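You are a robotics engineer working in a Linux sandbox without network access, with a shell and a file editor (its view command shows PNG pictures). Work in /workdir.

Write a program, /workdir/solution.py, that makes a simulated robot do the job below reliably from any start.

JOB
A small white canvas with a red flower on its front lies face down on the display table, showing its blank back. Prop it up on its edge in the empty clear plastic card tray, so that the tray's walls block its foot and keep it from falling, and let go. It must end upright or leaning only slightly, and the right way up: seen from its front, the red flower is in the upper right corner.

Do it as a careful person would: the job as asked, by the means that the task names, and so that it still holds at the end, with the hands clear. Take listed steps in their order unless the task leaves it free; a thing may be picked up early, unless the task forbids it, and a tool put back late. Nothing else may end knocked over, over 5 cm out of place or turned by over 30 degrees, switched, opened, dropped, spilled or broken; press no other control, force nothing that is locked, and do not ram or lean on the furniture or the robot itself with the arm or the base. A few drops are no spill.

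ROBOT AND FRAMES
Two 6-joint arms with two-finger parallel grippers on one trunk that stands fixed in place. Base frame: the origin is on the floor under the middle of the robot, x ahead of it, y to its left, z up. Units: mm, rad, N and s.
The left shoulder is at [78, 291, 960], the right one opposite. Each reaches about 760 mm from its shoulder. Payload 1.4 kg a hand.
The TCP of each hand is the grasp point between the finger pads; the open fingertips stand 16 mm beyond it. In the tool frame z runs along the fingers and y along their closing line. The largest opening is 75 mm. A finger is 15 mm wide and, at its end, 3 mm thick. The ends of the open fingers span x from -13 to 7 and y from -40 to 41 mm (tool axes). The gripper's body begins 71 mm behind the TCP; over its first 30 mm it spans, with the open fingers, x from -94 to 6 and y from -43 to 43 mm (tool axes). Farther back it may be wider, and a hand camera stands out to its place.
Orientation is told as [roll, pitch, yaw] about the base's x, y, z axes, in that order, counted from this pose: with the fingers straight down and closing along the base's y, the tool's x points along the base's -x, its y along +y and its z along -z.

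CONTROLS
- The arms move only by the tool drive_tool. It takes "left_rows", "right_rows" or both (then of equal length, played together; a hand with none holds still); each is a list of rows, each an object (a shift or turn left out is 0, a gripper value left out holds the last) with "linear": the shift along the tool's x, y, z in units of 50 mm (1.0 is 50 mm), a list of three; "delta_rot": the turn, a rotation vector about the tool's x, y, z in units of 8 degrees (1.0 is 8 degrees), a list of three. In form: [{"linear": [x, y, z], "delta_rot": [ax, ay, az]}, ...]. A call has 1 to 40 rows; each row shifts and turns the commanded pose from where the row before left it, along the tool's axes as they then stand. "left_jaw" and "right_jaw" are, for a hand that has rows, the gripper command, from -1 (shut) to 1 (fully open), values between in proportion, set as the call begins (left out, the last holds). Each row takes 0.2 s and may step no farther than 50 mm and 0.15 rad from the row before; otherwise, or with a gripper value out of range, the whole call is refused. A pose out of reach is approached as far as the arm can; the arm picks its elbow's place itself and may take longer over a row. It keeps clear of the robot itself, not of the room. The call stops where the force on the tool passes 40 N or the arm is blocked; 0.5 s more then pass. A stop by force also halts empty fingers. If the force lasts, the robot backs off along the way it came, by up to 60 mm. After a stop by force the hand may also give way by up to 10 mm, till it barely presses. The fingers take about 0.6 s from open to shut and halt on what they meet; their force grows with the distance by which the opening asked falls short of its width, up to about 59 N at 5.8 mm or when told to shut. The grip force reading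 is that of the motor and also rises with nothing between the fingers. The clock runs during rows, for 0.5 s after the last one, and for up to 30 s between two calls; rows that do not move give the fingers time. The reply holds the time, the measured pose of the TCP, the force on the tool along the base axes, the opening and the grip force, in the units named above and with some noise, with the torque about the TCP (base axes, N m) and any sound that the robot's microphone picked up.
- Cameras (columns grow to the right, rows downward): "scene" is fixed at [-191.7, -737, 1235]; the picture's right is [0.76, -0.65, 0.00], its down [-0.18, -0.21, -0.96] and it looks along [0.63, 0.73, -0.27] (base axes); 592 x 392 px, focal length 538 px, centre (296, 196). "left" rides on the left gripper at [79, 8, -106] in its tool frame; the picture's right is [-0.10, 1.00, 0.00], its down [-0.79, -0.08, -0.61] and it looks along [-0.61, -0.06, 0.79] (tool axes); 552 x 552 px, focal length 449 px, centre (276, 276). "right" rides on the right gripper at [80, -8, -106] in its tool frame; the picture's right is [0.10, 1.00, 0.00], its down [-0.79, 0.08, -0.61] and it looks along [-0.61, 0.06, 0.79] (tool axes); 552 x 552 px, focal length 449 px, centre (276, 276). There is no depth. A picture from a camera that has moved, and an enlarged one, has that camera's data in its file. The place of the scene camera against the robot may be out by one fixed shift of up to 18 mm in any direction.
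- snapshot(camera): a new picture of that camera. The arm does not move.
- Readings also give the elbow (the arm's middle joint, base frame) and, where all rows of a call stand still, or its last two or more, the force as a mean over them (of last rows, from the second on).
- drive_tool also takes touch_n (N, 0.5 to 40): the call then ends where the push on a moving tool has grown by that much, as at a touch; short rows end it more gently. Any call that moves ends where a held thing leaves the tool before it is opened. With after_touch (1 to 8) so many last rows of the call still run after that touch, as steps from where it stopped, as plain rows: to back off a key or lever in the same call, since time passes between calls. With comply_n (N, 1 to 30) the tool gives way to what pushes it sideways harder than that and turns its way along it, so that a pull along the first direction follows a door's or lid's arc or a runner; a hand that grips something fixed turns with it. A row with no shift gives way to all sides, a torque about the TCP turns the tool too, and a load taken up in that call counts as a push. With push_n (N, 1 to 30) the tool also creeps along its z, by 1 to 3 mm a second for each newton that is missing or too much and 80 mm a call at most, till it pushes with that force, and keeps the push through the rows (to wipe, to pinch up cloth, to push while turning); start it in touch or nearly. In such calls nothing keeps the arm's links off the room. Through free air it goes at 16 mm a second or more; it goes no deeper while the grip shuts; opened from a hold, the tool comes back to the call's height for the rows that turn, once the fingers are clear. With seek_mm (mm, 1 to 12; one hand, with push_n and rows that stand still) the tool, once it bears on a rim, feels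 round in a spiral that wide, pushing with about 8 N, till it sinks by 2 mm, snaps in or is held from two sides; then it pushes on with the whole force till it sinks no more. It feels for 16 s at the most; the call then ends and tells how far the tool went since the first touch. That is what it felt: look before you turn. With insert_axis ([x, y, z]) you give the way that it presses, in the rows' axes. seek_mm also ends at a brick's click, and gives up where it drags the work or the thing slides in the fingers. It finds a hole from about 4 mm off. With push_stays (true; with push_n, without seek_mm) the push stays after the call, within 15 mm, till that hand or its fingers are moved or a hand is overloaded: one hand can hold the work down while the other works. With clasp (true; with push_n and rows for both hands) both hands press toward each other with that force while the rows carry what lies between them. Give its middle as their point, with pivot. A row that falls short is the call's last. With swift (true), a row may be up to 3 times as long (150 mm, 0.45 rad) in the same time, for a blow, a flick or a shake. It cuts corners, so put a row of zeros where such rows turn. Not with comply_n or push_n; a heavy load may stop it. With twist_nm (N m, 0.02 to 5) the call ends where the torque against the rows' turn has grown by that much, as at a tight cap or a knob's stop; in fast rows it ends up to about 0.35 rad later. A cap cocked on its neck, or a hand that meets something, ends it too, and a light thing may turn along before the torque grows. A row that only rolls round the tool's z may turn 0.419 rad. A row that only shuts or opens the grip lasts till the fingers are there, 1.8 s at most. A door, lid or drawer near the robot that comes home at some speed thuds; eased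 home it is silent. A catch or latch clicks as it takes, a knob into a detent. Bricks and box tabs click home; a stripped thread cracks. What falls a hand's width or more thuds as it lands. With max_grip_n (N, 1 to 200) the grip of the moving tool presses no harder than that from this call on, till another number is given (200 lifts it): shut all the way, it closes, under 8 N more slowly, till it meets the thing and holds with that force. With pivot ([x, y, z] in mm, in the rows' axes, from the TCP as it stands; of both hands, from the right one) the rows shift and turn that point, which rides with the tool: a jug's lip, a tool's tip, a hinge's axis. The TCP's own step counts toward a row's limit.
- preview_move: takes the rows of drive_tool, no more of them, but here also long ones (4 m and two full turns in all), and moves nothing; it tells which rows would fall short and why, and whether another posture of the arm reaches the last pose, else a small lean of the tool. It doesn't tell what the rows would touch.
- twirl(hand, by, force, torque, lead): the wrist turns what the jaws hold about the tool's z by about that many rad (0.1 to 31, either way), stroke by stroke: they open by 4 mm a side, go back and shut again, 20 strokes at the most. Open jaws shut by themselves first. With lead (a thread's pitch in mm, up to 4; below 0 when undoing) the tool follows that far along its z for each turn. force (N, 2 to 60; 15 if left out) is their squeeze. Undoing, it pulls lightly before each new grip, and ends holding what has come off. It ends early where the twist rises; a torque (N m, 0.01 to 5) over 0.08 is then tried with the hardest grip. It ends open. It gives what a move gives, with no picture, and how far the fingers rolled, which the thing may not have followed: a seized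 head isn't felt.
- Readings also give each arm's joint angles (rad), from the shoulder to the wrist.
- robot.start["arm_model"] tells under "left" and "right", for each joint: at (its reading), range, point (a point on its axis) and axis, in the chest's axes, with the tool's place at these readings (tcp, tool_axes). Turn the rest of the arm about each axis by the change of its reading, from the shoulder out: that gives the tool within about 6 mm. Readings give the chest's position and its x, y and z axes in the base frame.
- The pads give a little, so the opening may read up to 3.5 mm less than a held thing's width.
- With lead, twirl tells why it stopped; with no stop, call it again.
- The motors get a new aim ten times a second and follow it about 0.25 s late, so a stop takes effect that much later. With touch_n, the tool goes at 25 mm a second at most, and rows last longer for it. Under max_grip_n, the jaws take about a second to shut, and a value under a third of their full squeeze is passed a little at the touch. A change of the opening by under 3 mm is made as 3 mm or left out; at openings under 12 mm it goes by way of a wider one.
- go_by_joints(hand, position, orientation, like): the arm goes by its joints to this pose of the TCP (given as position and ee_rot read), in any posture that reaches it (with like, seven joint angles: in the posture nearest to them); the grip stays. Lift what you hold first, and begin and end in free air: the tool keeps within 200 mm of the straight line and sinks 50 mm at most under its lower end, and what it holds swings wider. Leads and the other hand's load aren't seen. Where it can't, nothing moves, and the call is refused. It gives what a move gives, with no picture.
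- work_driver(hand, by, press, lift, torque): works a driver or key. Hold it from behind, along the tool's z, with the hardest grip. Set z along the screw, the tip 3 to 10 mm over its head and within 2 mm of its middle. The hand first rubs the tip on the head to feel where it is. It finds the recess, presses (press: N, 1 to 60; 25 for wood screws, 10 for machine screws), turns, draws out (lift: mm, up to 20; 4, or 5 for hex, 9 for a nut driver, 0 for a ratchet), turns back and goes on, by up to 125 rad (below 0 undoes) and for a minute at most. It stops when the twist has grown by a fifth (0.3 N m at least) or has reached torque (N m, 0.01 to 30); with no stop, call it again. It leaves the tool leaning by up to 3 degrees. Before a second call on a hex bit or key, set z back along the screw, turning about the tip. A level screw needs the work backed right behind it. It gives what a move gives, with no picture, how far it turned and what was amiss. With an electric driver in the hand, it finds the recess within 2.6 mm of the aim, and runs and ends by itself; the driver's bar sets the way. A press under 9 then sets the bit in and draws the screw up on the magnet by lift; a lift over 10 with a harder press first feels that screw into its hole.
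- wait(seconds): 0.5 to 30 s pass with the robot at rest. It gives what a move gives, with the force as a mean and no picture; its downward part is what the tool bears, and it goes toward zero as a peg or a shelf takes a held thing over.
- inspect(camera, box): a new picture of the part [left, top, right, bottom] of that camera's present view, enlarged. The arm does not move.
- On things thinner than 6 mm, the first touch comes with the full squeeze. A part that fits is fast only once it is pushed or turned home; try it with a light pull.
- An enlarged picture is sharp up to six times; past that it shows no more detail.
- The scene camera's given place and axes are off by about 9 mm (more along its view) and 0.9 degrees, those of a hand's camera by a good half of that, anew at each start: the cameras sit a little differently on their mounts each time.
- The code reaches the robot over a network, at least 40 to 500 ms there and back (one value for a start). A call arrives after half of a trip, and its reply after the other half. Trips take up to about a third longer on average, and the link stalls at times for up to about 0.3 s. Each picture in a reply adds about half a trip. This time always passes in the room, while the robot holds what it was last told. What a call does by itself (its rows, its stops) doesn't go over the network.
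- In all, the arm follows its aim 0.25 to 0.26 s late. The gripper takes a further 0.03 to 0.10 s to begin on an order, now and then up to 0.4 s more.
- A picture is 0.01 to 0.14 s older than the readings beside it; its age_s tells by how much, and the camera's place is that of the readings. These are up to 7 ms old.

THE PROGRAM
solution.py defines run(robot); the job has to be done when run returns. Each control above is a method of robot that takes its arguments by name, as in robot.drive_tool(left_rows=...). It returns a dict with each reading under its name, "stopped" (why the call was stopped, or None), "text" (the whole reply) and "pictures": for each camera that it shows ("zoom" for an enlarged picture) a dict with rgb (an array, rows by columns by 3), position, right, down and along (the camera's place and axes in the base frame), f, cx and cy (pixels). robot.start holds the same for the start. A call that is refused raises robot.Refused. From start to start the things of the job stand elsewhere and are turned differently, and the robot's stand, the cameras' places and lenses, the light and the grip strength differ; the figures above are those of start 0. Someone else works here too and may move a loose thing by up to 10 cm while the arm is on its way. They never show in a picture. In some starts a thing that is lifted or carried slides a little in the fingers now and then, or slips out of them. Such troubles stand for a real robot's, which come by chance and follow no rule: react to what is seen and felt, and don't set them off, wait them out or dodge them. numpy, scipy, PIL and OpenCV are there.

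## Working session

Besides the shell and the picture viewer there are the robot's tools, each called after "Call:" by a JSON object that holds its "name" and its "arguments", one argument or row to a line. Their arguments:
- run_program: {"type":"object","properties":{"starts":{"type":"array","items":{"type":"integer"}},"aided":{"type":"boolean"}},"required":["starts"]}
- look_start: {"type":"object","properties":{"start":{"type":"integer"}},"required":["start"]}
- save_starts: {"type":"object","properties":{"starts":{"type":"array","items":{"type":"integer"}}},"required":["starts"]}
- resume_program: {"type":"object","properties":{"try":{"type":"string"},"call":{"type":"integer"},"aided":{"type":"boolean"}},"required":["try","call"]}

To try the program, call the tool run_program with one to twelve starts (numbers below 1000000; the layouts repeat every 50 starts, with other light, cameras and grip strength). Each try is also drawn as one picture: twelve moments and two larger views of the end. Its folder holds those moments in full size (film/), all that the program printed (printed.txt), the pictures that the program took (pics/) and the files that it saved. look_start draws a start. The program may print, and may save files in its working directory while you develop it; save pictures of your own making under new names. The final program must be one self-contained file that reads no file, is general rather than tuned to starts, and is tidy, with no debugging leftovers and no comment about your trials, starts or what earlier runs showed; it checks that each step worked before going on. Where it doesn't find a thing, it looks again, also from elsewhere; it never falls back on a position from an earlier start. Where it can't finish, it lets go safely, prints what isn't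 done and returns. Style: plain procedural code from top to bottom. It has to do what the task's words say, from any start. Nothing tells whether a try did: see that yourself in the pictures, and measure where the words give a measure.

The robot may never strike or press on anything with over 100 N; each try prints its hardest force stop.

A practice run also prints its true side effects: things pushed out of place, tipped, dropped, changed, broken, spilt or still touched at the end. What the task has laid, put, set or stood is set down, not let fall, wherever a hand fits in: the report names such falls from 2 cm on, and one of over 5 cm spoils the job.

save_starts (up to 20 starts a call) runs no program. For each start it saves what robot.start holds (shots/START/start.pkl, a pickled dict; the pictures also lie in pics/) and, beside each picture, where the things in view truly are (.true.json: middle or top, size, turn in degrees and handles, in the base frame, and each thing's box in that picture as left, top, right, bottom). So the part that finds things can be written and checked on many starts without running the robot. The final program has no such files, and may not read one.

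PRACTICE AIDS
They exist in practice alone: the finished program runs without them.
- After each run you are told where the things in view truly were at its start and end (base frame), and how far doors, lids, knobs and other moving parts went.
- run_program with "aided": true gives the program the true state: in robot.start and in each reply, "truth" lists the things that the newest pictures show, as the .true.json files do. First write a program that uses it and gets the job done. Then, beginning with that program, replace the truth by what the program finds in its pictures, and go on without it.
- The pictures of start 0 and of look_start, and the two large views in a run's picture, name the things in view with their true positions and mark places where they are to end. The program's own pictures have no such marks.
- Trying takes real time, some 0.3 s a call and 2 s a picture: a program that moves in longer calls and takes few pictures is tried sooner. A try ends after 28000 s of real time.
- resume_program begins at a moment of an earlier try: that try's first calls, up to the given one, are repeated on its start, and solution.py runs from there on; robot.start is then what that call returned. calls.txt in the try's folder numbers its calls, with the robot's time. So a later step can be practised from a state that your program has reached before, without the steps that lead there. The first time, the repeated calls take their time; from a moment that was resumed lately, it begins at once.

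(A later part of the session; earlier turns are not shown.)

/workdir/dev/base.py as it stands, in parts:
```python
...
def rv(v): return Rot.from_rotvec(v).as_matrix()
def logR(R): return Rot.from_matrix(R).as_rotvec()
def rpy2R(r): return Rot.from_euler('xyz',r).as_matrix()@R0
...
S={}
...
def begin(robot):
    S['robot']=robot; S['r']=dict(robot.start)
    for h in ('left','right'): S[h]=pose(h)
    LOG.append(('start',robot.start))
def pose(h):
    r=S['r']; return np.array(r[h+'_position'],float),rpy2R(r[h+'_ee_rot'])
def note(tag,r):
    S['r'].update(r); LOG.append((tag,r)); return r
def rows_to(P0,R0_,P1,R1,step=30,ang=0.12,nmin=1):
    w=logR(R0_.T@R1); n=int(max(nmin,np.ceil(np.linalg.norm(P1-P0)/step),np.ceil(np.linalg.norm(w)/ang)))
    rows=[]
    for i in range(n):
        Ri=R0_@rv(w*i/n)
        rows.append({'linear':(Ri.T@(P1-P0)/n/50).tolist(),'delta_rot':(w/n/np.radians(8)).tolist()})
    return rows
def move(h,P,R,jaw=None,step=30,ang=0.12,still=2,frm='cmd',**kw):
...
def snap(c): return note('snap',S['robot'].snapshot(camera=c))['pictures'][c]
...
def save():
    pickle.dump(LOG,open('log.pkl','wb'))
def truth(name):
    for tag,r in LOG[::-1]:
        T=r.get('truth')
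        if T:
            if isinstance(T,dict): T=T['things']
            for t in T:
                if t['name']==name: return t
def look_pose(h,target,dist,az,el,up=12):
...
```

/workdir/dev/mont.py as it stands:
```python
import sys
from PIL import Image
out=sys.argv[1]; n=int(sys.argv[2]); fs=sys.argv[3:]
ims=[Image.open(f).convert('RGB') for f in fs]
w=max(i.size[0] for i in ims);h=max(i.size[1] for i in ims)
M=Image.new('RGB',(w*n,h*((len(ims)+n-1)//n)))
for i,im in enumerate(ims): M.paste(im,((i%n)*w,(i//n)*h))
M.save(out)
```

View /workdir/pics/a.png

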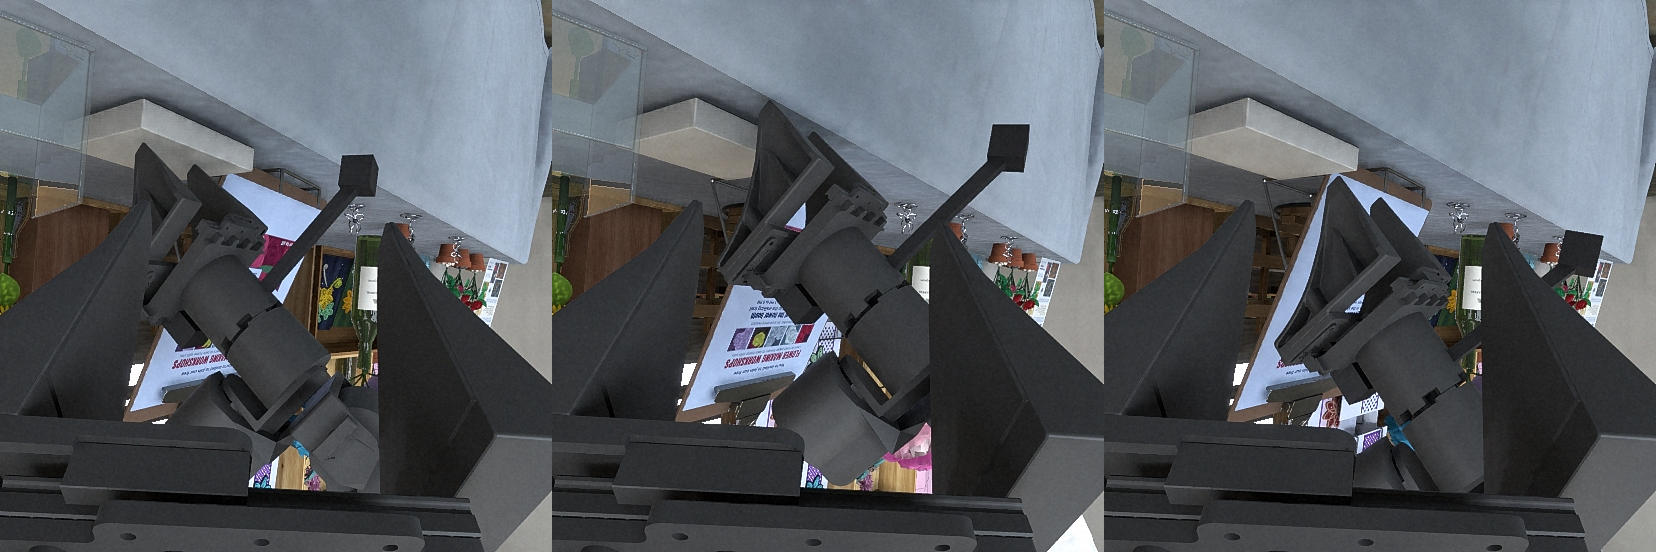

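View /workdir/runs/007_start0/film.png

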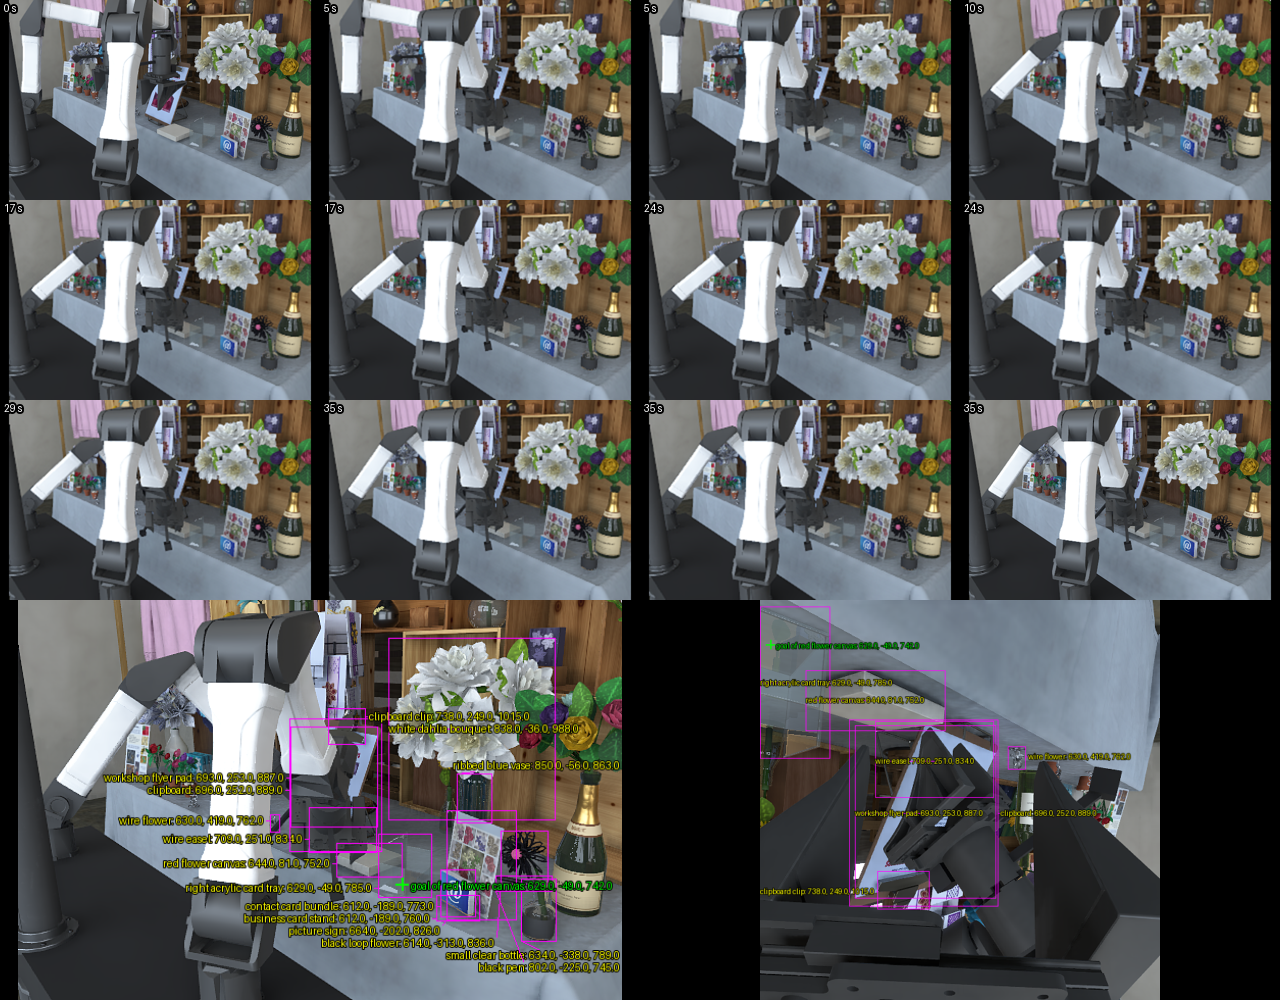

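```bash
cd /workdir/runs/007_start0; python3 -c "
import pickle
for t,r in pickle.load(open('log.pkl','rb')):
    T=r.get('truth') or []
    print(t,r.get('time'),[x['centre'] for x in T if 'canvas' in x['name']], [k for k in r if 'sound' in k])
"; ls film
```

```text
start 0.0 [[592.0, 81.0, 752.0]] []
move 3.3 [[592.0, 81.0, 752.0]] []
move 5.3 [[592.0, 81.0, 752.0]] []
move 8.8 [[592.0, 81.0, 752.0]] []
move 10.4 [[643.0, 81.0, 752.0]] []
move 12.9 [[643.0, 81.0, 752.0]] []
move 14.9 [[643.0, 81.0, 752.0]] []
move 17.1 [[644.0, 81.0, 752.0]] []
move 19.1 [[644.0, 81.0, 752.0]] []
move 21.2 [[644.0, 81.0, 752.0]] []
snap None [[644.0, 81.0, 752.0]] []
move 23.7 [[644.0, 81.0, 752.0]] []
snap None [[644.0, 81.0, 752.0]] []
move 26.2 [[644.0, 81.0, 752.0]] []
snap None [[644.0, 81.0, 752.0]] []
move 28.8 [[644.0, 81.0, 752.0]] []
snap None [[644.0, 81.0, 752.0]] []
move 31.4 [[644.0, 81.0, 752.0]] []
snap None [[644.0, 81.0, 752.0]] []
move 34.7 [[644.0, 81.0, 752.0]] []
snap None [[644.0, 81.0, 752.0]] []
00_0s.png
01_5s.png
02_5s.png
03_10s.png
04_17s.png
05_17s.png
06_24s.png
07_24s.png
08_29s.png
09_35s.png
10_35s.png
11_35s.png
```

```bash
cd /workdir/dev; cat > e4.py <<'E'
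def tipnow(h): 
    p,R=pose(h); return p+R@[7,0,16.]
def run(robot):
    begin(robot)
    C=np.array(truth('red flower canvas')['centre'])
    P,R=look_pose('right',C+[-54,0,40],330,50,12)
    move('right',P+[-60,0,100],R)
    move('right',P,R)
    R=rpy2R([0,-np.radians(38),np.radians(-15)])
    tip=R@np.array([7,0,16.])
    top=C+[0,0,13]
    move('left',top-tip+[-30,0,70],R,jaw=-1)
    move('left',top-tip+[0,0,20],R)
    snap('right')
    C=np.array(truth('red flower canvas')['centre']);top=C+[0,0,13]
    move('left',top-tip+[0,0,20],R)
    r=move('left',top-tip+[0,0,-10],R,step=5)
    r=note('push',robot.drive_tool(left_rows=[{}]*10,push_n=12)); print(r['text'])
    print(tipnow('left'),truth('red flower canvas'))
    snap('right')
    p,Rm=pose('left')
    rows=rows_to(p,Rm,p+[-30,0,0],Rm,3)
    r=note('push',robot.drive_tool(left_rows=rows,push_n=12)); print(r['text'])
    print(tipnow('left'),truth('red flower canvas'))
    snap('right')
    move('left',pose('left')[0]+[0,0,50],R,frm='meas')
    snap('right'); print(truth('red flower canvas'))
    save()
E
cat base.py e4.py > ../solution.py
```

```text
(no output)
```

Call:
{"name": "run_program", "arguments": {
  "starts": [0],
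  "aided": true
}}

```text
start 0: the program ran to its end; ended at 24 s after 13 calls; force stops 0; side effects: canvas red flower is still touched; picture: runs/008_start0/film.png
truly, at the start (base frame, mm): red flower canvas middle [592.0, 81.0, 752.0], turned 180.0 degrees; right card tray top [629.0, -49.0, 742.0], turned 13.0 degrees; contact card bundle middle [612.0, -189.0, 773.0], turned -104.0 degrees; black loop flower middle [614.0, -313.0, 836.0], turned -89.0 degrees; right acrylic card tray middle [629.0, -49.0, 785.0], turned 13.0 degrees; picture sign middle [664.0, -202.0, 826.0], turned -104.0 degrees; business card stand middle [612.0, -189.0, 760.0], turned -104.0 degrees; workshop flyer pad middle [693.0, 253.0, 887.0], turned -95.0 degrees; clipboard middle [696.0, 252.0, 889.0], turned -95.0 degrees; small clear bottle middle [634.0, -338.0, 789.0], turned -90.0 degrees
truly, at the end (base frame, mm): red flower canvas middle [601.0, 77.0, 752.0], turned 180.0 degrees; right card tray top [629.0, -49.0, 742.0], turned 13.0 degrees; right acrylic card tray middle [629.0, -49.0, 785.0], turned 13.0 degrees; wire easel middle [709.0, 251.0, 834.0], turned -95.0 degrees; workshop flyer pad middle [693.0, 253.0, 887.0], turned -95.0 degrees; clipboard middle [696.0, 252.0, 889.0], turned -95.0 degrees; contact card bundle middle [612.0, -189.0, 773.0], turned -104.0 degrees; business card stand middle [612.0, -189.0, 760.0], turned -104.0 degrees; picture sign middle [664.0, -202.0, 826.0], turned -104.0 degrees; ribbed blue vase middle [850.0, -56.0, 863.0], turned -90.0 degrees; clipboard clip middle [738.0, 249.0, 1015.0], turned to -1.1 degrees (shut -3.0, open 25.0); black loop flower middle [614.0, -313.0, 836.0], turned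 -89.0 degrees; wire flower middle [630.0, 419.0, 762.0], turned -90.0 degrees; slim clear vase middle [960.0, 91.0, 797.0], turned -90.0 degrees; black pen middle [802.0, -225.0, 745.0], turned -72.0 degrees; small clear bottle middle [634.0, -338.0, 789.0], turned -90.0 degrees
truly, parts that move: clipboard clip turns from -3 (shut) to 25 (open) degrees: -1.1 at the start, -1.1 to -1.1 on the way, -1.1 at the end
0 stop None t 10.4 []
move left [587.81  82.12 801.92] err [-3.21 -0.32  3.28] rot [0.11 0.04 0.46] F [-5.5, 2.3, 1.2] w 0.0 stop None t 12.4 []
move left [587.81  82.12 771.92] err [ 3.29 -2.72 11.48] rot [-0.36 -1.02  0.43] F [-0.1, -1.0, 2.3] w 0.0 stop None t 14.8 []
time: 17.9
left_position: [620.5, 68.0, 781.7]
left_ee_rot: [-0.012, -0.74, -0.248]
left_wrist_force: [-7.6, 1.9, 6.7]
left_mean force: [-11.04, 3.9, 6.65]
left_wrist_torque: [0.02, 0.0, 0.08]
left_width: 0.0
left_gripper_force: 45.6
left_joint angles: [0.41, 1.042, 0.0, 1.192, 0.171, 1.669, 0.12]
left_elbow: [287.0, 201.0, 1093.0]
right_position: [406.8, -60.5, 859.6]
right_ee_rot: [0.002, -0.906, 0.864]
right_wrist_force: [-2.5, -1.2, 0.4]
right_mean force: [-2.65, -0.84, 1.2]
right_wrist_torque: [-0.03, 0.08, -0.07]
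right_width: 74.9
right_gripper_force: 0.1
right_joint angles: [0.522, 0.236, 0.0, 2.33, -0.3, 1.302, -0.216]
right_elbow: [131.0, -259.0, 1217.0]
left joints allow a turn about the tool's z of: [2.094, -1.92]
chest position: [-0.1, -0.0, 960.0]
chest axes: [[1.0, 0.0, 0.0001], [0.0, 1.0, 0.0], [-0.0001, 0.0, 1.0]]
[625.9   66.43 765.17] {'name': 'red flower canvas', 'centre': [612.0, 73.0, 752.0], 'size': [108.0, 25.0, 122.0], 'yaw': -180.0, 'tilt': 90, 'foot_top_z': [740.0, 765.0]}
time: 21.2
left_position: [628.8, 60.3, 780.8]
left_ee_rot: [-0.027, -0.819, -0.239]
left_wrist_force: [-0.2, 1.5, 7.2]
left_wrist_torque: [0.05, -0.01, -0.01]
left_width: 0.0
left_gripper_force: 45.5
left_joint angles: [0.417, 1.044, 0.0, 1.243, 0.04, 1.674, 0.122]
left_elbow: [287.0, 199.2, 1093.0]
right_position: [407.0, -60.4, 859.7]
right_ee_rot: [0.0, -0.906, 0.864]
right_wrist_force: [-1.7, -1.8, 1.2]
right_wrist_torque: [-0.04, 0.07, -0.04]
right_width: 74.9
right_gripper_force: 0.0
right_joint angles: [0.522, 0.236, 0.0, 2.328, -0.3, 1.302, -0.216]
right_elbow: [131.0, -259.0, 1217.0]
left joints allow a turn about the tool's z of: [2.094, -1.92]
chest position: [-0.1, -0.0, 960.0]
chest axes: [[1.0, 0.0, 0.0001], [0.0, 1.0, 0.0], [-0.0001, 0.0, 1.0]]
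[635.4   58.25 764.76] {'name': 'red flower canvas', 'centre': [613.0, 72.0, 752.0], 'size': [108.0, 25.0, 122.0], 'yaw': -179.0, 'tilt': 90, 'foot_top_z': [740.0, 765.0]}
move left [628.8  60.3 830.8] err [-21.9   8.5 -46.8] rot [ 3.06  7.01 -0.07] F [-6.3, 2.7, 1.0] w 0.0 stop None t 23.4 []
{'name': 'red flower canvas', 'centre': [601.0, 77.0, 752.0], 'size': [108.0, 25.0, 122.0], 'yaw': 180.0, 'tilt': 90, 'foot_top_z': [740.0, 765.0]}
```

```bash
cd /workdir/runs/; cd $(ls -d */ | tail -1); grep -v "^right_\|^chest" printed.txt; python3 /workdir/dev/mont.py /workdir/pics/a.png 4 $(ls pics/*.png | grep -v 000_ )
```

```text
move right [349.75 -59.4  959.32] err [-0.25  0.1  -1.92] rot [-0.42  0.44 -0.29] F [2.2, 2.6, 0.8] w 74.9 stop None t 3.3 []
move right [409.75 -59.4  859.32] err [-4.15 -1.4  -0.12] rot [-0.5   0.52 -0.41] F [-2.7, -0.8, 0.6] w 74.9 stop None t 5.3 []
move left [557.81  82.12 851.92] err [-2.31 -1.42  1.28] rot [-0.36  0.23  0.07] F [-3.7, 1.2, 1.1] w 0.0 stop None t 8.8 []
move left [587.81  82.12 801.92] err [-3.31 -0.32  3.28] rot [0.11 0.04 0.46] F [-5.5, 1.8, 0.4] w 0.0 stop None t 10.4 []
move left [587.81  82.12 801.92] err [-3.21 -0.32  3.28] rot [0.11 0.04 0.46] F [-5.5, 2.3, 1.2] w 0.0 stop None t 12.4 []
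move left [587.81  82.12 771.92] err [ 3.29 -2.72 11.48] rot [-0.36 -1.02  0.43] F [-0.1, -1.0, 2.3] w 0.0 stop None t 14.8 []
time: 17.9
left_position: [620.5, 68.0, 781.7]
left_ee_rot: [-0.012, -0.74, -0.248]
left_wrist_force: [-7.6, 1.9, 6.7]
left_mean force: [-11.04, 3.9, 6.65]
left_wrist_torque: [0.02, 0.0, 0.08]
left_width: 0.0
left_gripper_force: 45.6
left_joint angles: [0.41, 1.042, 0.0, 1.192, 0.171, 1.669, 0.12]
left_elbow: [287.0, 201.0, 1093.0]
left joints allow a turn about the tool's z of: [2.094, -1.92]
[625.9   66.43 765.17] {'name': 'red flower canvas', 'centre': [612.0, 73.0, 752.0], 'size': [108.0, 25.0, 122.0], 'yaw': -180.0, 'tilt': 90, 'foot_top_z': [740.0, 765.0]}
time: 21.2
left_position: [628.8, 60.3, 780.8]
left_ee_rot: [-0.027, -0.819, -0.239]
left_wrist_force: [-0.2, 1.5, 7.2]
left_wrist_torque: [0.05, -0.01, -0.01]
left_width: 0.0
left_gripper_force: 45.5
left_joint angles: [0.417, 1.044, 0.0, 1.243, 0.04, 1.674, 0.122]
left_elbow: [287.0, 199.2, 1093.0]
left joints allow a turn about the tool's z of: [2.094, -1.92]
[635.4   58.25 764.76] {'name': 'red flower canvas', 'centre': [613.0, 72.0, 752.0], 'size': [108.0, 25.0, 122.0], 'yaw': -179.0, 'tilt': 90, 'foot_top_z': [740.0, 765.0]}
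move left [628.8  60.3 830.8] err [-21.9   8.5 -46.8] rot [ 3.06  7.01 -0.07] F [-6.3, 2.7, 1.0] w 0.0 stop None t 23.4 []
{'name': 'red flower canvas', 'centre': [601.0, 77.0, 752.0], 'size': [108.0, 25.0, 122.0], 'yaw': 180.0, 'tilt': 90, 'foot_top_z': [740.0, 765.0]}
```

View /workdir/pics/a.png

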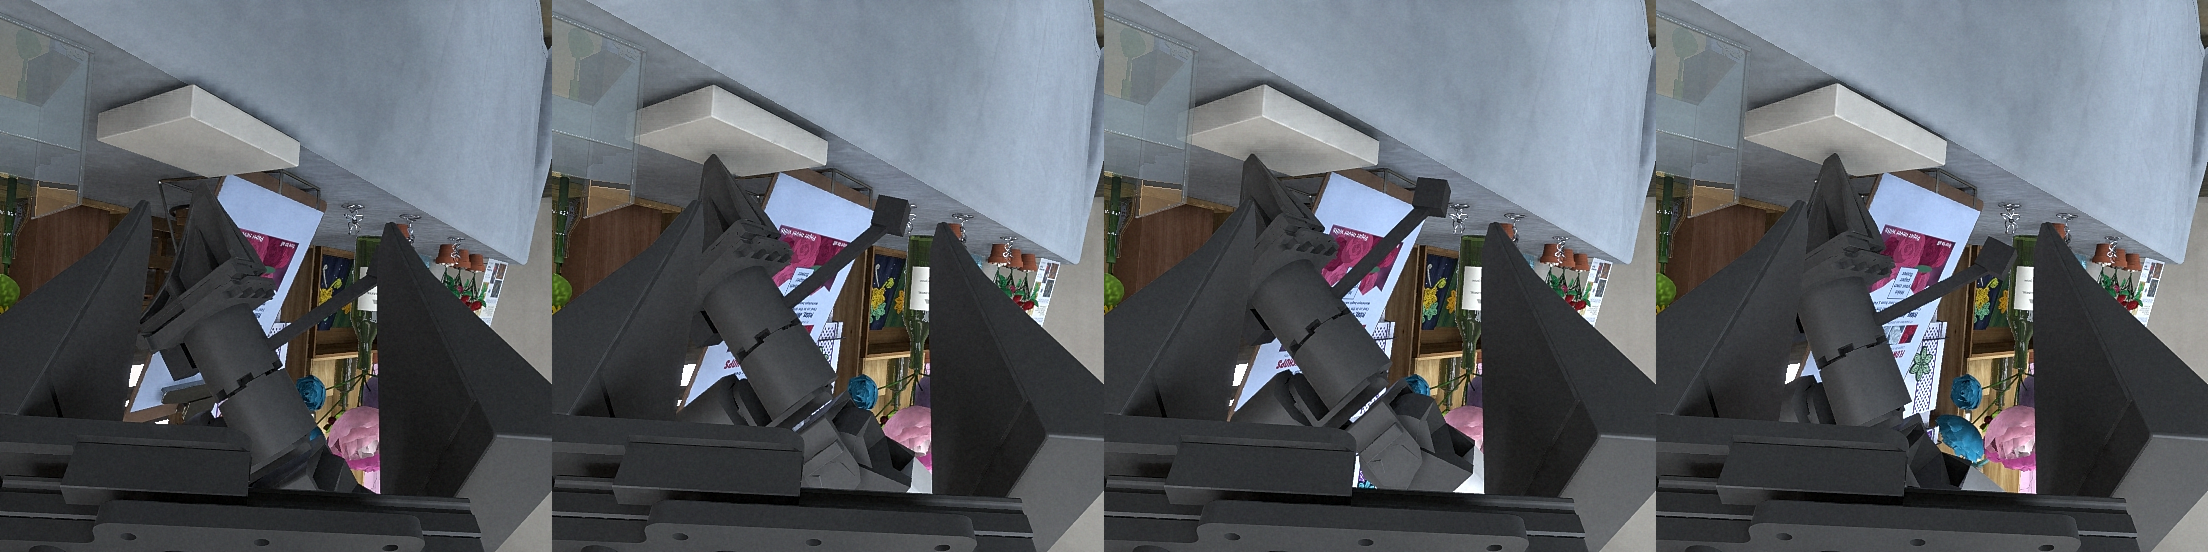

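```bash
cd /workdir/dev; cat >> base.py <<'E'
def tipnow(h):
    p,R=pose(h); return p+R@[7,0,16.]
def settle(h,P,R,n=3,gain=0.8,tol=1.5):
    for i in range(n):
        p,Rm=pose(h); e=np.array(P)-p; w=logR(R@Rm.T)
        if np.linalg.norm(e)<tol and np.linalg.norm(w)<0.01: break
        Pc,Rc=S[h]
        move(h,Pc+gain*e,rv(gain*w)@Rc,still=1)
    p,Rm=pose(h); print('  settled',p-P,np.degrees(logR(Rm@R.T)))
def flatR(hd):
    p=np.radians(hd); z=np.array([np.cos(p),np.sin(p),0]); x=np.array([np.sin(p),-np.cos(p),0])
    return np.c_[x,np.cross(z,x),z]
def cv(): 
    t=truth('red flower canvas'); print('   canvas',t['centre'],t['yaw'],t['tilt']); return np.array(t['centre'])
E
cat > e5.py <<'E'
def run(robot):
    begin(robot)
    C=cv(); edge=C[0]-54
    P,R=look_pose('right',C+[-54,0,40],330,50,12)
    move('right',P+[-60,0,100],R)
    move('right',P,R)
    R=rpy2R([0,-np.radians(52),0])
    tip=R@np.array([7,0,16.])
    far=C+[54,0,13]
    move('left',far-tip+[-30,0,70],R,jaw=0.7)
    move('left',far-tip+[25,0,25],R)
    snap('right');C=cv();far=C+[54,0,13]
    move('left',far-tip+[25,0,25],R)
    move('left',far-tip+[25,0,-16],R,step=10)
    snap('right')
    d=C[0]-edge-22
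    for k in (0.3,0.6,0.8,1.0):
        move('left',far-tip+[25-k*(d+20),0,-16],R,step=5); print(tipnow('left')); cv()
    snap('right')
    move('left',far-tip+[25-d,0,-10],R,step=5)
    move('left',far-tip+[25-d,0,60],R,step=15)
    snap('right');C=cv()
    P,R=look_pose('left',[600,30,820],330,-65,20)
    move('left',P,R)
    R=flatR(3); G=C+[-54+10,44,0]
    move('right',G-90*R[:,2]+[0,0,60],R)
    snap('right')
    move('right',G-50*R[:,2]+[0,0,-50],R)
    snap('right')
    move('right',G-50*R[:,2],R); settle('right',G-50*R[:,2],R)
    snap('right');snap('left')
    move('right',S['right'][0]+50*R[:,2],S['right'][1],step=10); settle('right',G,R)
    snap('right');snap('left');cv()
    move('right',*S['right'],jaw=-1,still=6,max_grip_n=40);cv()
    snap('left')
    Pc,Rc=S['right']
    for dz in (10,20,30,40,60):
        r=move('right',Pc+[0,0,dz],Rc,step=5,still=3);cv(); print(r['right_joint angles'],r['right_mean force'],r['right_wrist_torque'])
    snap('left')
    R=rpy2R([0,-np.radians(85),np.radians(10)])
    move('right',[540,60,920],R);cv()
    snap('left');snap('right');snap('scene')
    save()
E
cat base.py e5.py > ../solution.py
```

```text
(no output)
```

Call:
{"name": "run_program", "arguments": {
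  "starts": [0],
  "aided": true
}}

```text
start 0: the program ran to its end; ended at 72 s after 45 calls; force stops 0; side effects: canvas red flower is still touched; picture: runs/009_start0/film.png
truly, at the start (base frame, mm): red flower canvas middle [592.0, 81.0, 752.0], turned 180.0 degrees; right card tray top [629.0, -49.0, 742.0], turned 13.0 degrees; contact card bundle middle [612.0, -189.0, 773.0], turned -104.0 degrees; black loop flower middle [614.0, -313.0, 836.0], turned -89.0 degrees; right acrylic card tray middle [629.0, -49.0, 785.0], turned 13.0 degrees; picture sign middle [664.0, -202.0, 826.0], turned -104.0 degrees; business card stand middle [612.0, -189.0, 760.0], turned -104.0 degrees; workshop flyer pad middle [693.0, 253.0, 887.0], turned -95.0 degrees; clipboard middle [696.0, 252.0, 889.0], turned -95.0 degrees; small clear bottle middle [634.0, -338.0, 789.0], turned -90.0 degrees
truly, at the end (base frame, mm): red flower canvas middle [559.0, 62.0, 864.0], turned -170.0 degrees; right card tray top [629.0, -49.0, 742.0], turned 13.0 degrees; workshop flyer pad middle [693.0, 253.0, 887.0], turned -95.0 degrees; clipboard middle [696.0, 252.0, 889.0], turned -95.0 degrees; right acrylic card tray middle [629.0, -49.0, 785.0], turned 13.0 degrees; wire easel middle [709.0, 251.0, 834.0], turned -95.0 degrees; clipboard clip middle [738.0, 249.0, 1015.0], turned to -1.1 degrees (shut -3.0, open 25.0); contact card bundle middle [612.0, -189.0, 773.0], turned -104.0 degrees; wire flower middle [630.0, 419.0, 762.0], turned -90.0 degrees; picture sign middle [664.0, -202.0, 826.0], turned -104.0 degrees; business card stand middle [612.0, -189.0, 760.0], turned -104.0 degrees; ribbed blue vase middle [850.0, -56.0, 863.0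], turned -90.0 degrees; white dahlia bouquet middle [838.0, -36.0, 988.0], turned -90.0 degrees; black loop flower middle [614.0, -313.0, 836.0], turned -89.0 degrees; yellow daisy sprig middle [948.0, 106.0, 897.0], turned -89.0 degrees; black pen middle [802.0, -225.0, 745.0], turned -72.0 degrees
truly, parts that move: clipboard clip turns from -3 (shut) to 25 (open) degrees: -1.1 at the start, -1.1 to -1.1 on the way, -1.1 at the end
] err [-4.54  1.5  15.76] rot [ 0.62 -0.4   0.04] F [-2.1, -5.0, 4.6] w 74.9 stop None t 42.9 []
move right [474.63 123.3  737.36] err [-4.13  0.6  12.54] rot [ 0.24 -0.23  0.01] F [-0.6, -0.6, 0.5] w 74.9 stop None t 44.1 []
  settled [ 0.43 -0.48 -2.1 ] [-0.23  0.09 -0.01]
move right [524.56 125.92 737.36] err [-8.56  0.68 15.54] rot [ 0.19 -0.47 -0.68] F [-7.2, -7.3, 6.8] w 74.9 stop None t 47.3 []
move right [527.76 126.24 736.64] err [-11.36   0.56  16.26] rot [-0.03 -0.57 -1.75] F [-6.4, -2.4, 3.3] w 74.9 stop None t 48.5 []
move right [530.64 126.4  735.92] err [-13.84   0.    16.98] rot [-0.07 -0.84 -2.49] F [-4.5, 1.1, 1.4] w 74.9 stop None t 49.8 []
move right [533.2  126.88 735.2 ] err [-16.3   -0.48  17.5 ] rot [-0.15 -1.08 -3.16] F [-6.1, -0.4, 3.1] w 74.6 stop None t 51.0 []
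  settled [-3.1 -0.6  0.7] [-0.1  -0.3  -0.87]
   canvas [564.0, 83.0, 752.0] -179.0 90
move right [533.2  126.88 735.2 ] err [-3.    1.22 20.3 ] rot [ 1.4  -1.35 -0.2 ] F [3.5, 5.7, -0.3] w 24.4 stop None t 56.0 []
   canvas [567.0, 83.0, 753.0] -180.0 90
move right [533.2  126.88 745.2 ] err [-4.1  -0.08 11.3 ] rot [ 0.77 -0.72 -0.02] F [4.2, 5.6, -2.0] w 24.4 stop None t 58.4 []
   canvas [566.0, 82.0, 753.0] -180.0 91
[0.99, 1.709, 0.0, 0.824, -0.962, 2.466, -1.557] [4.43, 7.22, -3.9] [0.03, -0.01, 0.03]
move right [533.2  126.88 755.2 ] err [-5.5  -2.18  2.8 ] rot [-0.22 -0.   -0.01] F [3.0, 5.2, -1.7] w 24.4 stop None t 60.2 []
   canvas [565.0, 80.0, 755.0] -179.0 92
[0.99, 1.676, 0.0, 0.876, -0.96, 2.466, -1.555] [4.15, 6.54, -4.0] [0.07, -0.06, 0.01]
move right [533.2  126.88 765.2 ] err [-6.8  -4.58 -5.1 ] rot [-1.27  0.82 -0.02] F [1.8, 2.8, -5.1] w 24.4 stop None t 62.0 []
   canvas [563.0, 77.0, 757.0] -180.0 93
[0.99, 1.639, 0.0, 0.934, -0.955, 2.466, -1.553] [2.14, 3.29, -5.12] [-0.01, -0.05, 0.02]
move right [533.2  126.88 775.2 ] err [-6.4  -3.88 -3.6 ] rot [-1.27  0.82 -0.02] F [4.3, 5.5, -6.2] w 24.4 stop None t 63.9 []
   canvas [564.0, 78.0, 768.0] -180.0 93
[0.988, 1.597, 0.0, 0.974, -0.953, 2.466, -1.553] [4.5, 6.92, -7.5] [0.04, 0.01, 0.0]
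move right [533.2  126.88 795.2 ] err [-6.   -3.08 -4.4 ] rot [-1.15  0.71 -0.02] F [3.2, 3.6, -3.6] w 24.4 stop None t 66.1 []
   canvas [564.0, 79.0, 787.0] -180.0 93
[0.99, 1.529, 0.0, 1.037, -0.949, 2.466, -1.553] [3.94, 5.62, -5.9] [0.03, 0.01, 0.01]
move right [540.  60. 920.] err [-5.9  0.4 -2.3] rot [-1.43  0.87 -0.15] F [3.1, 3.0, -2.0] w 24.4 stop None t 70.6 []
   canvas [559.0, 63.0, 864.0] -170.0 12
```

```bash
cd /workdir/runs/; cd $(ls -d */ | tail -1); cut -c1-150 printed.txt; python3 /workdir/dev/mont.py /workdir/pics/a.png 4 $(ls pics/*.png | grep -v 000_ | tail -n +3 | head -12)
```

```text
   canvas [592.0, 81.0, 752.0] 180.0 90
move right [349.75 -59.4  959.32] err [-0.25  0.2  -2.42] rot [-0.26  0.45 -0.5 ] F [2.1, 2.8, 0.7] w 74.9 stop None t 3.3 []
move right [409.75 -59.4  859.32] err [-3.65 -1.    0.08] rot [-0.42  0.44 -0.29] F [-3.1, -0.9, 0.6] w 74.9 stop None t 5.3 []
move left [607.7   81.   850.37] err [-3.6  -2.4   0.93] rot [-0.64  0.49 -0.29] F [-4.9, 2.0, 1.3] w 64.0 stop None t 9.0 []
move left [662.7   81.   805.37] err [-0.3  -2.7   6.43] rot [-0.59 -0.6   0.32] F [-7.0, 2.6, 0.6] w 64.0 stop None t 10.8 []
   canvas [592.0, 81.0, 752.0] 180.0 90
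move left [662.7   81.   805.37] err [-0.2  -2.6   6.43] rot [-0.59 -0.6   0.32] F [-6.5, 2.0, 1.8] w 64.0 stop None t 12.8 []
move left [662.7   81.   764.37] err [ 1.6  -3.1   9.63] rot [-0.42 -0.6   0.14] F [-0.8, 0.5, 2.5] w 64.0 stop None t 15.1 []
move left [647.1   81.   764.37] err [ 7.2  -2.2   4.43] rot [-0.75 -1.41 -0.03] F [7.4, -2.3, -2.2] w 64.0 stop None t 17.6 []
[662.97  78.6  753.64]
   canvas [589.0, 82.0, 752.0] -179.0 90
move left [631.5   81.   764.37] err [ 9.5  -0.9   6.23] rot [-0.81 -1.92  0.11] F [5.3, -2.2, -0.1] w 64.0 stop None t 19.6 []
[649.81  79.9  755.52]
   canvas [579.0, 83.0, 752.0] -179.0 90
move left [621.1   81.   764.37] err [ 9.9  -0.4   7.43] rot [-0.84 -1.98  0.17] F [5.8, -2.5, -0.8] w 64.0 stop None t 21.4 []
[639.83  80.4  756.73]
   canvas [571.0, 83.0, 752.0] -179.0 90
move left [610.7   81.   764.37] err [11.3  -1.1   8.93] rot [-1.   -2.33  0.23] F [4.7, -1.3, -0.8] w 64.0 stop None t 23.3 []
[630.92  79.67 758.29]
   canvas [564.0, 83.0, 752.0] -179.0 90
move left [630.7   81.   770.37] err [ 0.1  -2.4   5.33] rot [-0.42 -0.6   0.14] F [-5.7, 1.7, 1.7] w 64.0 stop None t 26.0 []
move left [630.7   81.   840.37] err [ -4.7    0.3  -14.27] rot [0.39 0.95 0.21] F [-0.2, -0.4, -2.4] w 64.0 stop None t 28.3 []
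   canvas [564.0, 83.0, 752.0] -179.0 90
move left [517.2  188.65 913.11] err [-1.8   0.25 -6.91] rot [0.35 0.85 0.29] F [-1.3, -1.0, -2.1] w 64.0 stop None t 32.0 []
move right [430.12 122.29 812.  ] err [2.38 0.21 2.3 ] rot [-0.14  0.38  0.28] F [-1.4, -3.5, 3.7] w 74.9 stop None t 36.1 []
move right [470.07 124.38 702.  ] err [-3.97  1.52 15.3 ] rot [ 0.53 -0.27 -0.18] F [-3.5, -5.5, 6.9] w 74.9 stop None t 38.2 []
move right [470.07 124.38 752.  ] err [-5.27 -2.38  3.  ] rot [-0.82  0.35 -0.18] F [1.9, 4.4, -4.7] w 74.9 stop None t 40.4 []
move right [474.28 126.29 749.6 ] err [-4.78 -0.29 12.1 ] rot [ 0.05 -0.1  -0.04] F [-1.6, -2.7, 2.1] w 74.9 stop None t 41.6 []
move right [474.74 125.   741.84] err [-4.54  1.5  15.76] rot [ 0.62 -0.4   0.04] F [-2.1, -5.0, 4.6] w 74.9 stop None t 42.9 []
move right [474.63 123.3  737.36] err [-4.13  0.6  12.54] rot [ 0.24 -0.23  0.01] F [-0.6, -0.6, 0.5] w 74.9 stop None t 44.1 []
  settled [ 0.43 -0.48 -2.1 ] [-0.23  0.09 -0.01]
move right [524.56 125.92 737.36] err [-8.56  0.68 15.54] rot [ 0.19 -0.47 -0.68] F [-7.2, -7.3, 6.8] w 74.9 stop None t 47.3 []
move right [527.76 126.24 736.64] err [-11.36   0.56  16.26] rot [-0.03 -0.57 -1.75] F [-6.4, -2.4, 3.3] w 74.9 stop None t 48.5 []
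move right [530.64 126.4  735.92] err [-13.84   0.    16.98] rot [-0.07 -0.84 -2.49] F [-4.5, 1.1, 1.4] w 74.9 stop None t 49.8 []
move right [533.2  126.88 735.2 ] err [-16.3   -0.48  17.5 ] rot [-0.15 -1.08 -3.16] F [-6.1, -0.4, 3.1] w 74.6 stop None t 51.0 []
  settled [-3.1 -0.6  0.7] [-0.1  -0.3  -0.87]
   canvas [564.0, 83.0, 752.0] -179.0 90
move right [533.2  126.88 735.2 ] err [-3.    1.22 20.3 ] rot [ 1.4  -1.35 -0.2 ] F [3.5, 5.7, -0.3] w 24.4 stop None t 56.0 []
   canvas [567.0, 83.0, 753.0] -180.0 90
move right [533.2  126.88 745.2 ] err [-4.1  -0.08 11.3 ] rot [ 0.77 -0.72 -0.02] F [4.2, 5.6, -2.0] w 24.4 stop None t 58.4 []
   canvas [566.0, 82.0, 753.0] -180.0 91
[0.99, 1.709, 0.0, 0.824, -0.962, 2.466, -1.557] [4.43, 7.22, -3.9] [0.03, -0.01, 0.03]
move right [533.2  126.88 755.2 ] err [-5.5  -2.18  2.8 ] rot [-0.22 -0.   -0.01] F [3.0, 5.2, -1.7] w 24.4 stop None t 60.2 []
   canvas [565.0, 80.0, 755.0] -179.0 92
[0.99, 1.676, 0.0, 0.876, -0.96, 2.466, -1.555] [4.15, 6.54, -4.0] [0.07, -0.06, 0.01]
move right [533.2  126.88 765.2 ] err [-6.8  -4.58 -5.1 ] rot [-1.27  0.82 -0.02] F [1.8, 2.8, -5.1] w 24.4 stop None t 62.0 []
   canvas [563.0, 77.0, 757.0] -180.0 93
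[0.99, 1.639, 0.0, 0.934, -0.955, 2.466, -1.553] [2.14, 3.29, -5.12] [-0.01, -0.05, 0.02]
move right [533.2  126.88 775.2 ] err [-6.4  -3.88 -3.6 ] rot [-1.27  0.82 -0.02] F [4.3, 5.5, -6.2] w 24.4 stop None t 63.9 []
   canvas [564.0, 78.0, 768.0] -180.0 93
[0.988, 1.597, 0.0, 0.974, -0.953, 2.466, -1.553] [4.5, 6.92, -7.5] [0.04, 0.01, 0.0]
move right [533.2  126.88 795.2 ] err [-6.   -3.08 -4.4 ] rot [-1.15  0.71 -0.02] F [3.2, 3.6, -3.6] w 24.4 stop None t 66.1 []
   canvas [564.0, 79.0, 787.0] -180.0 93
[0.99, 1.529, 0.0, 1.037, -0.949, 2.466, -1.553] [3.94, 5.62, -5.9] [0.03, 0.01, 0.01]
move right [540.  60. 920.] err [-5.9  0.4 -2.3] rot [-1.43  0.87 -0.15] F [3.1, 3.0, -2.0] w 24.4 stop None t 70.6 []
   canvas [559.0, 63.0, 864.0] -170.0 12
```

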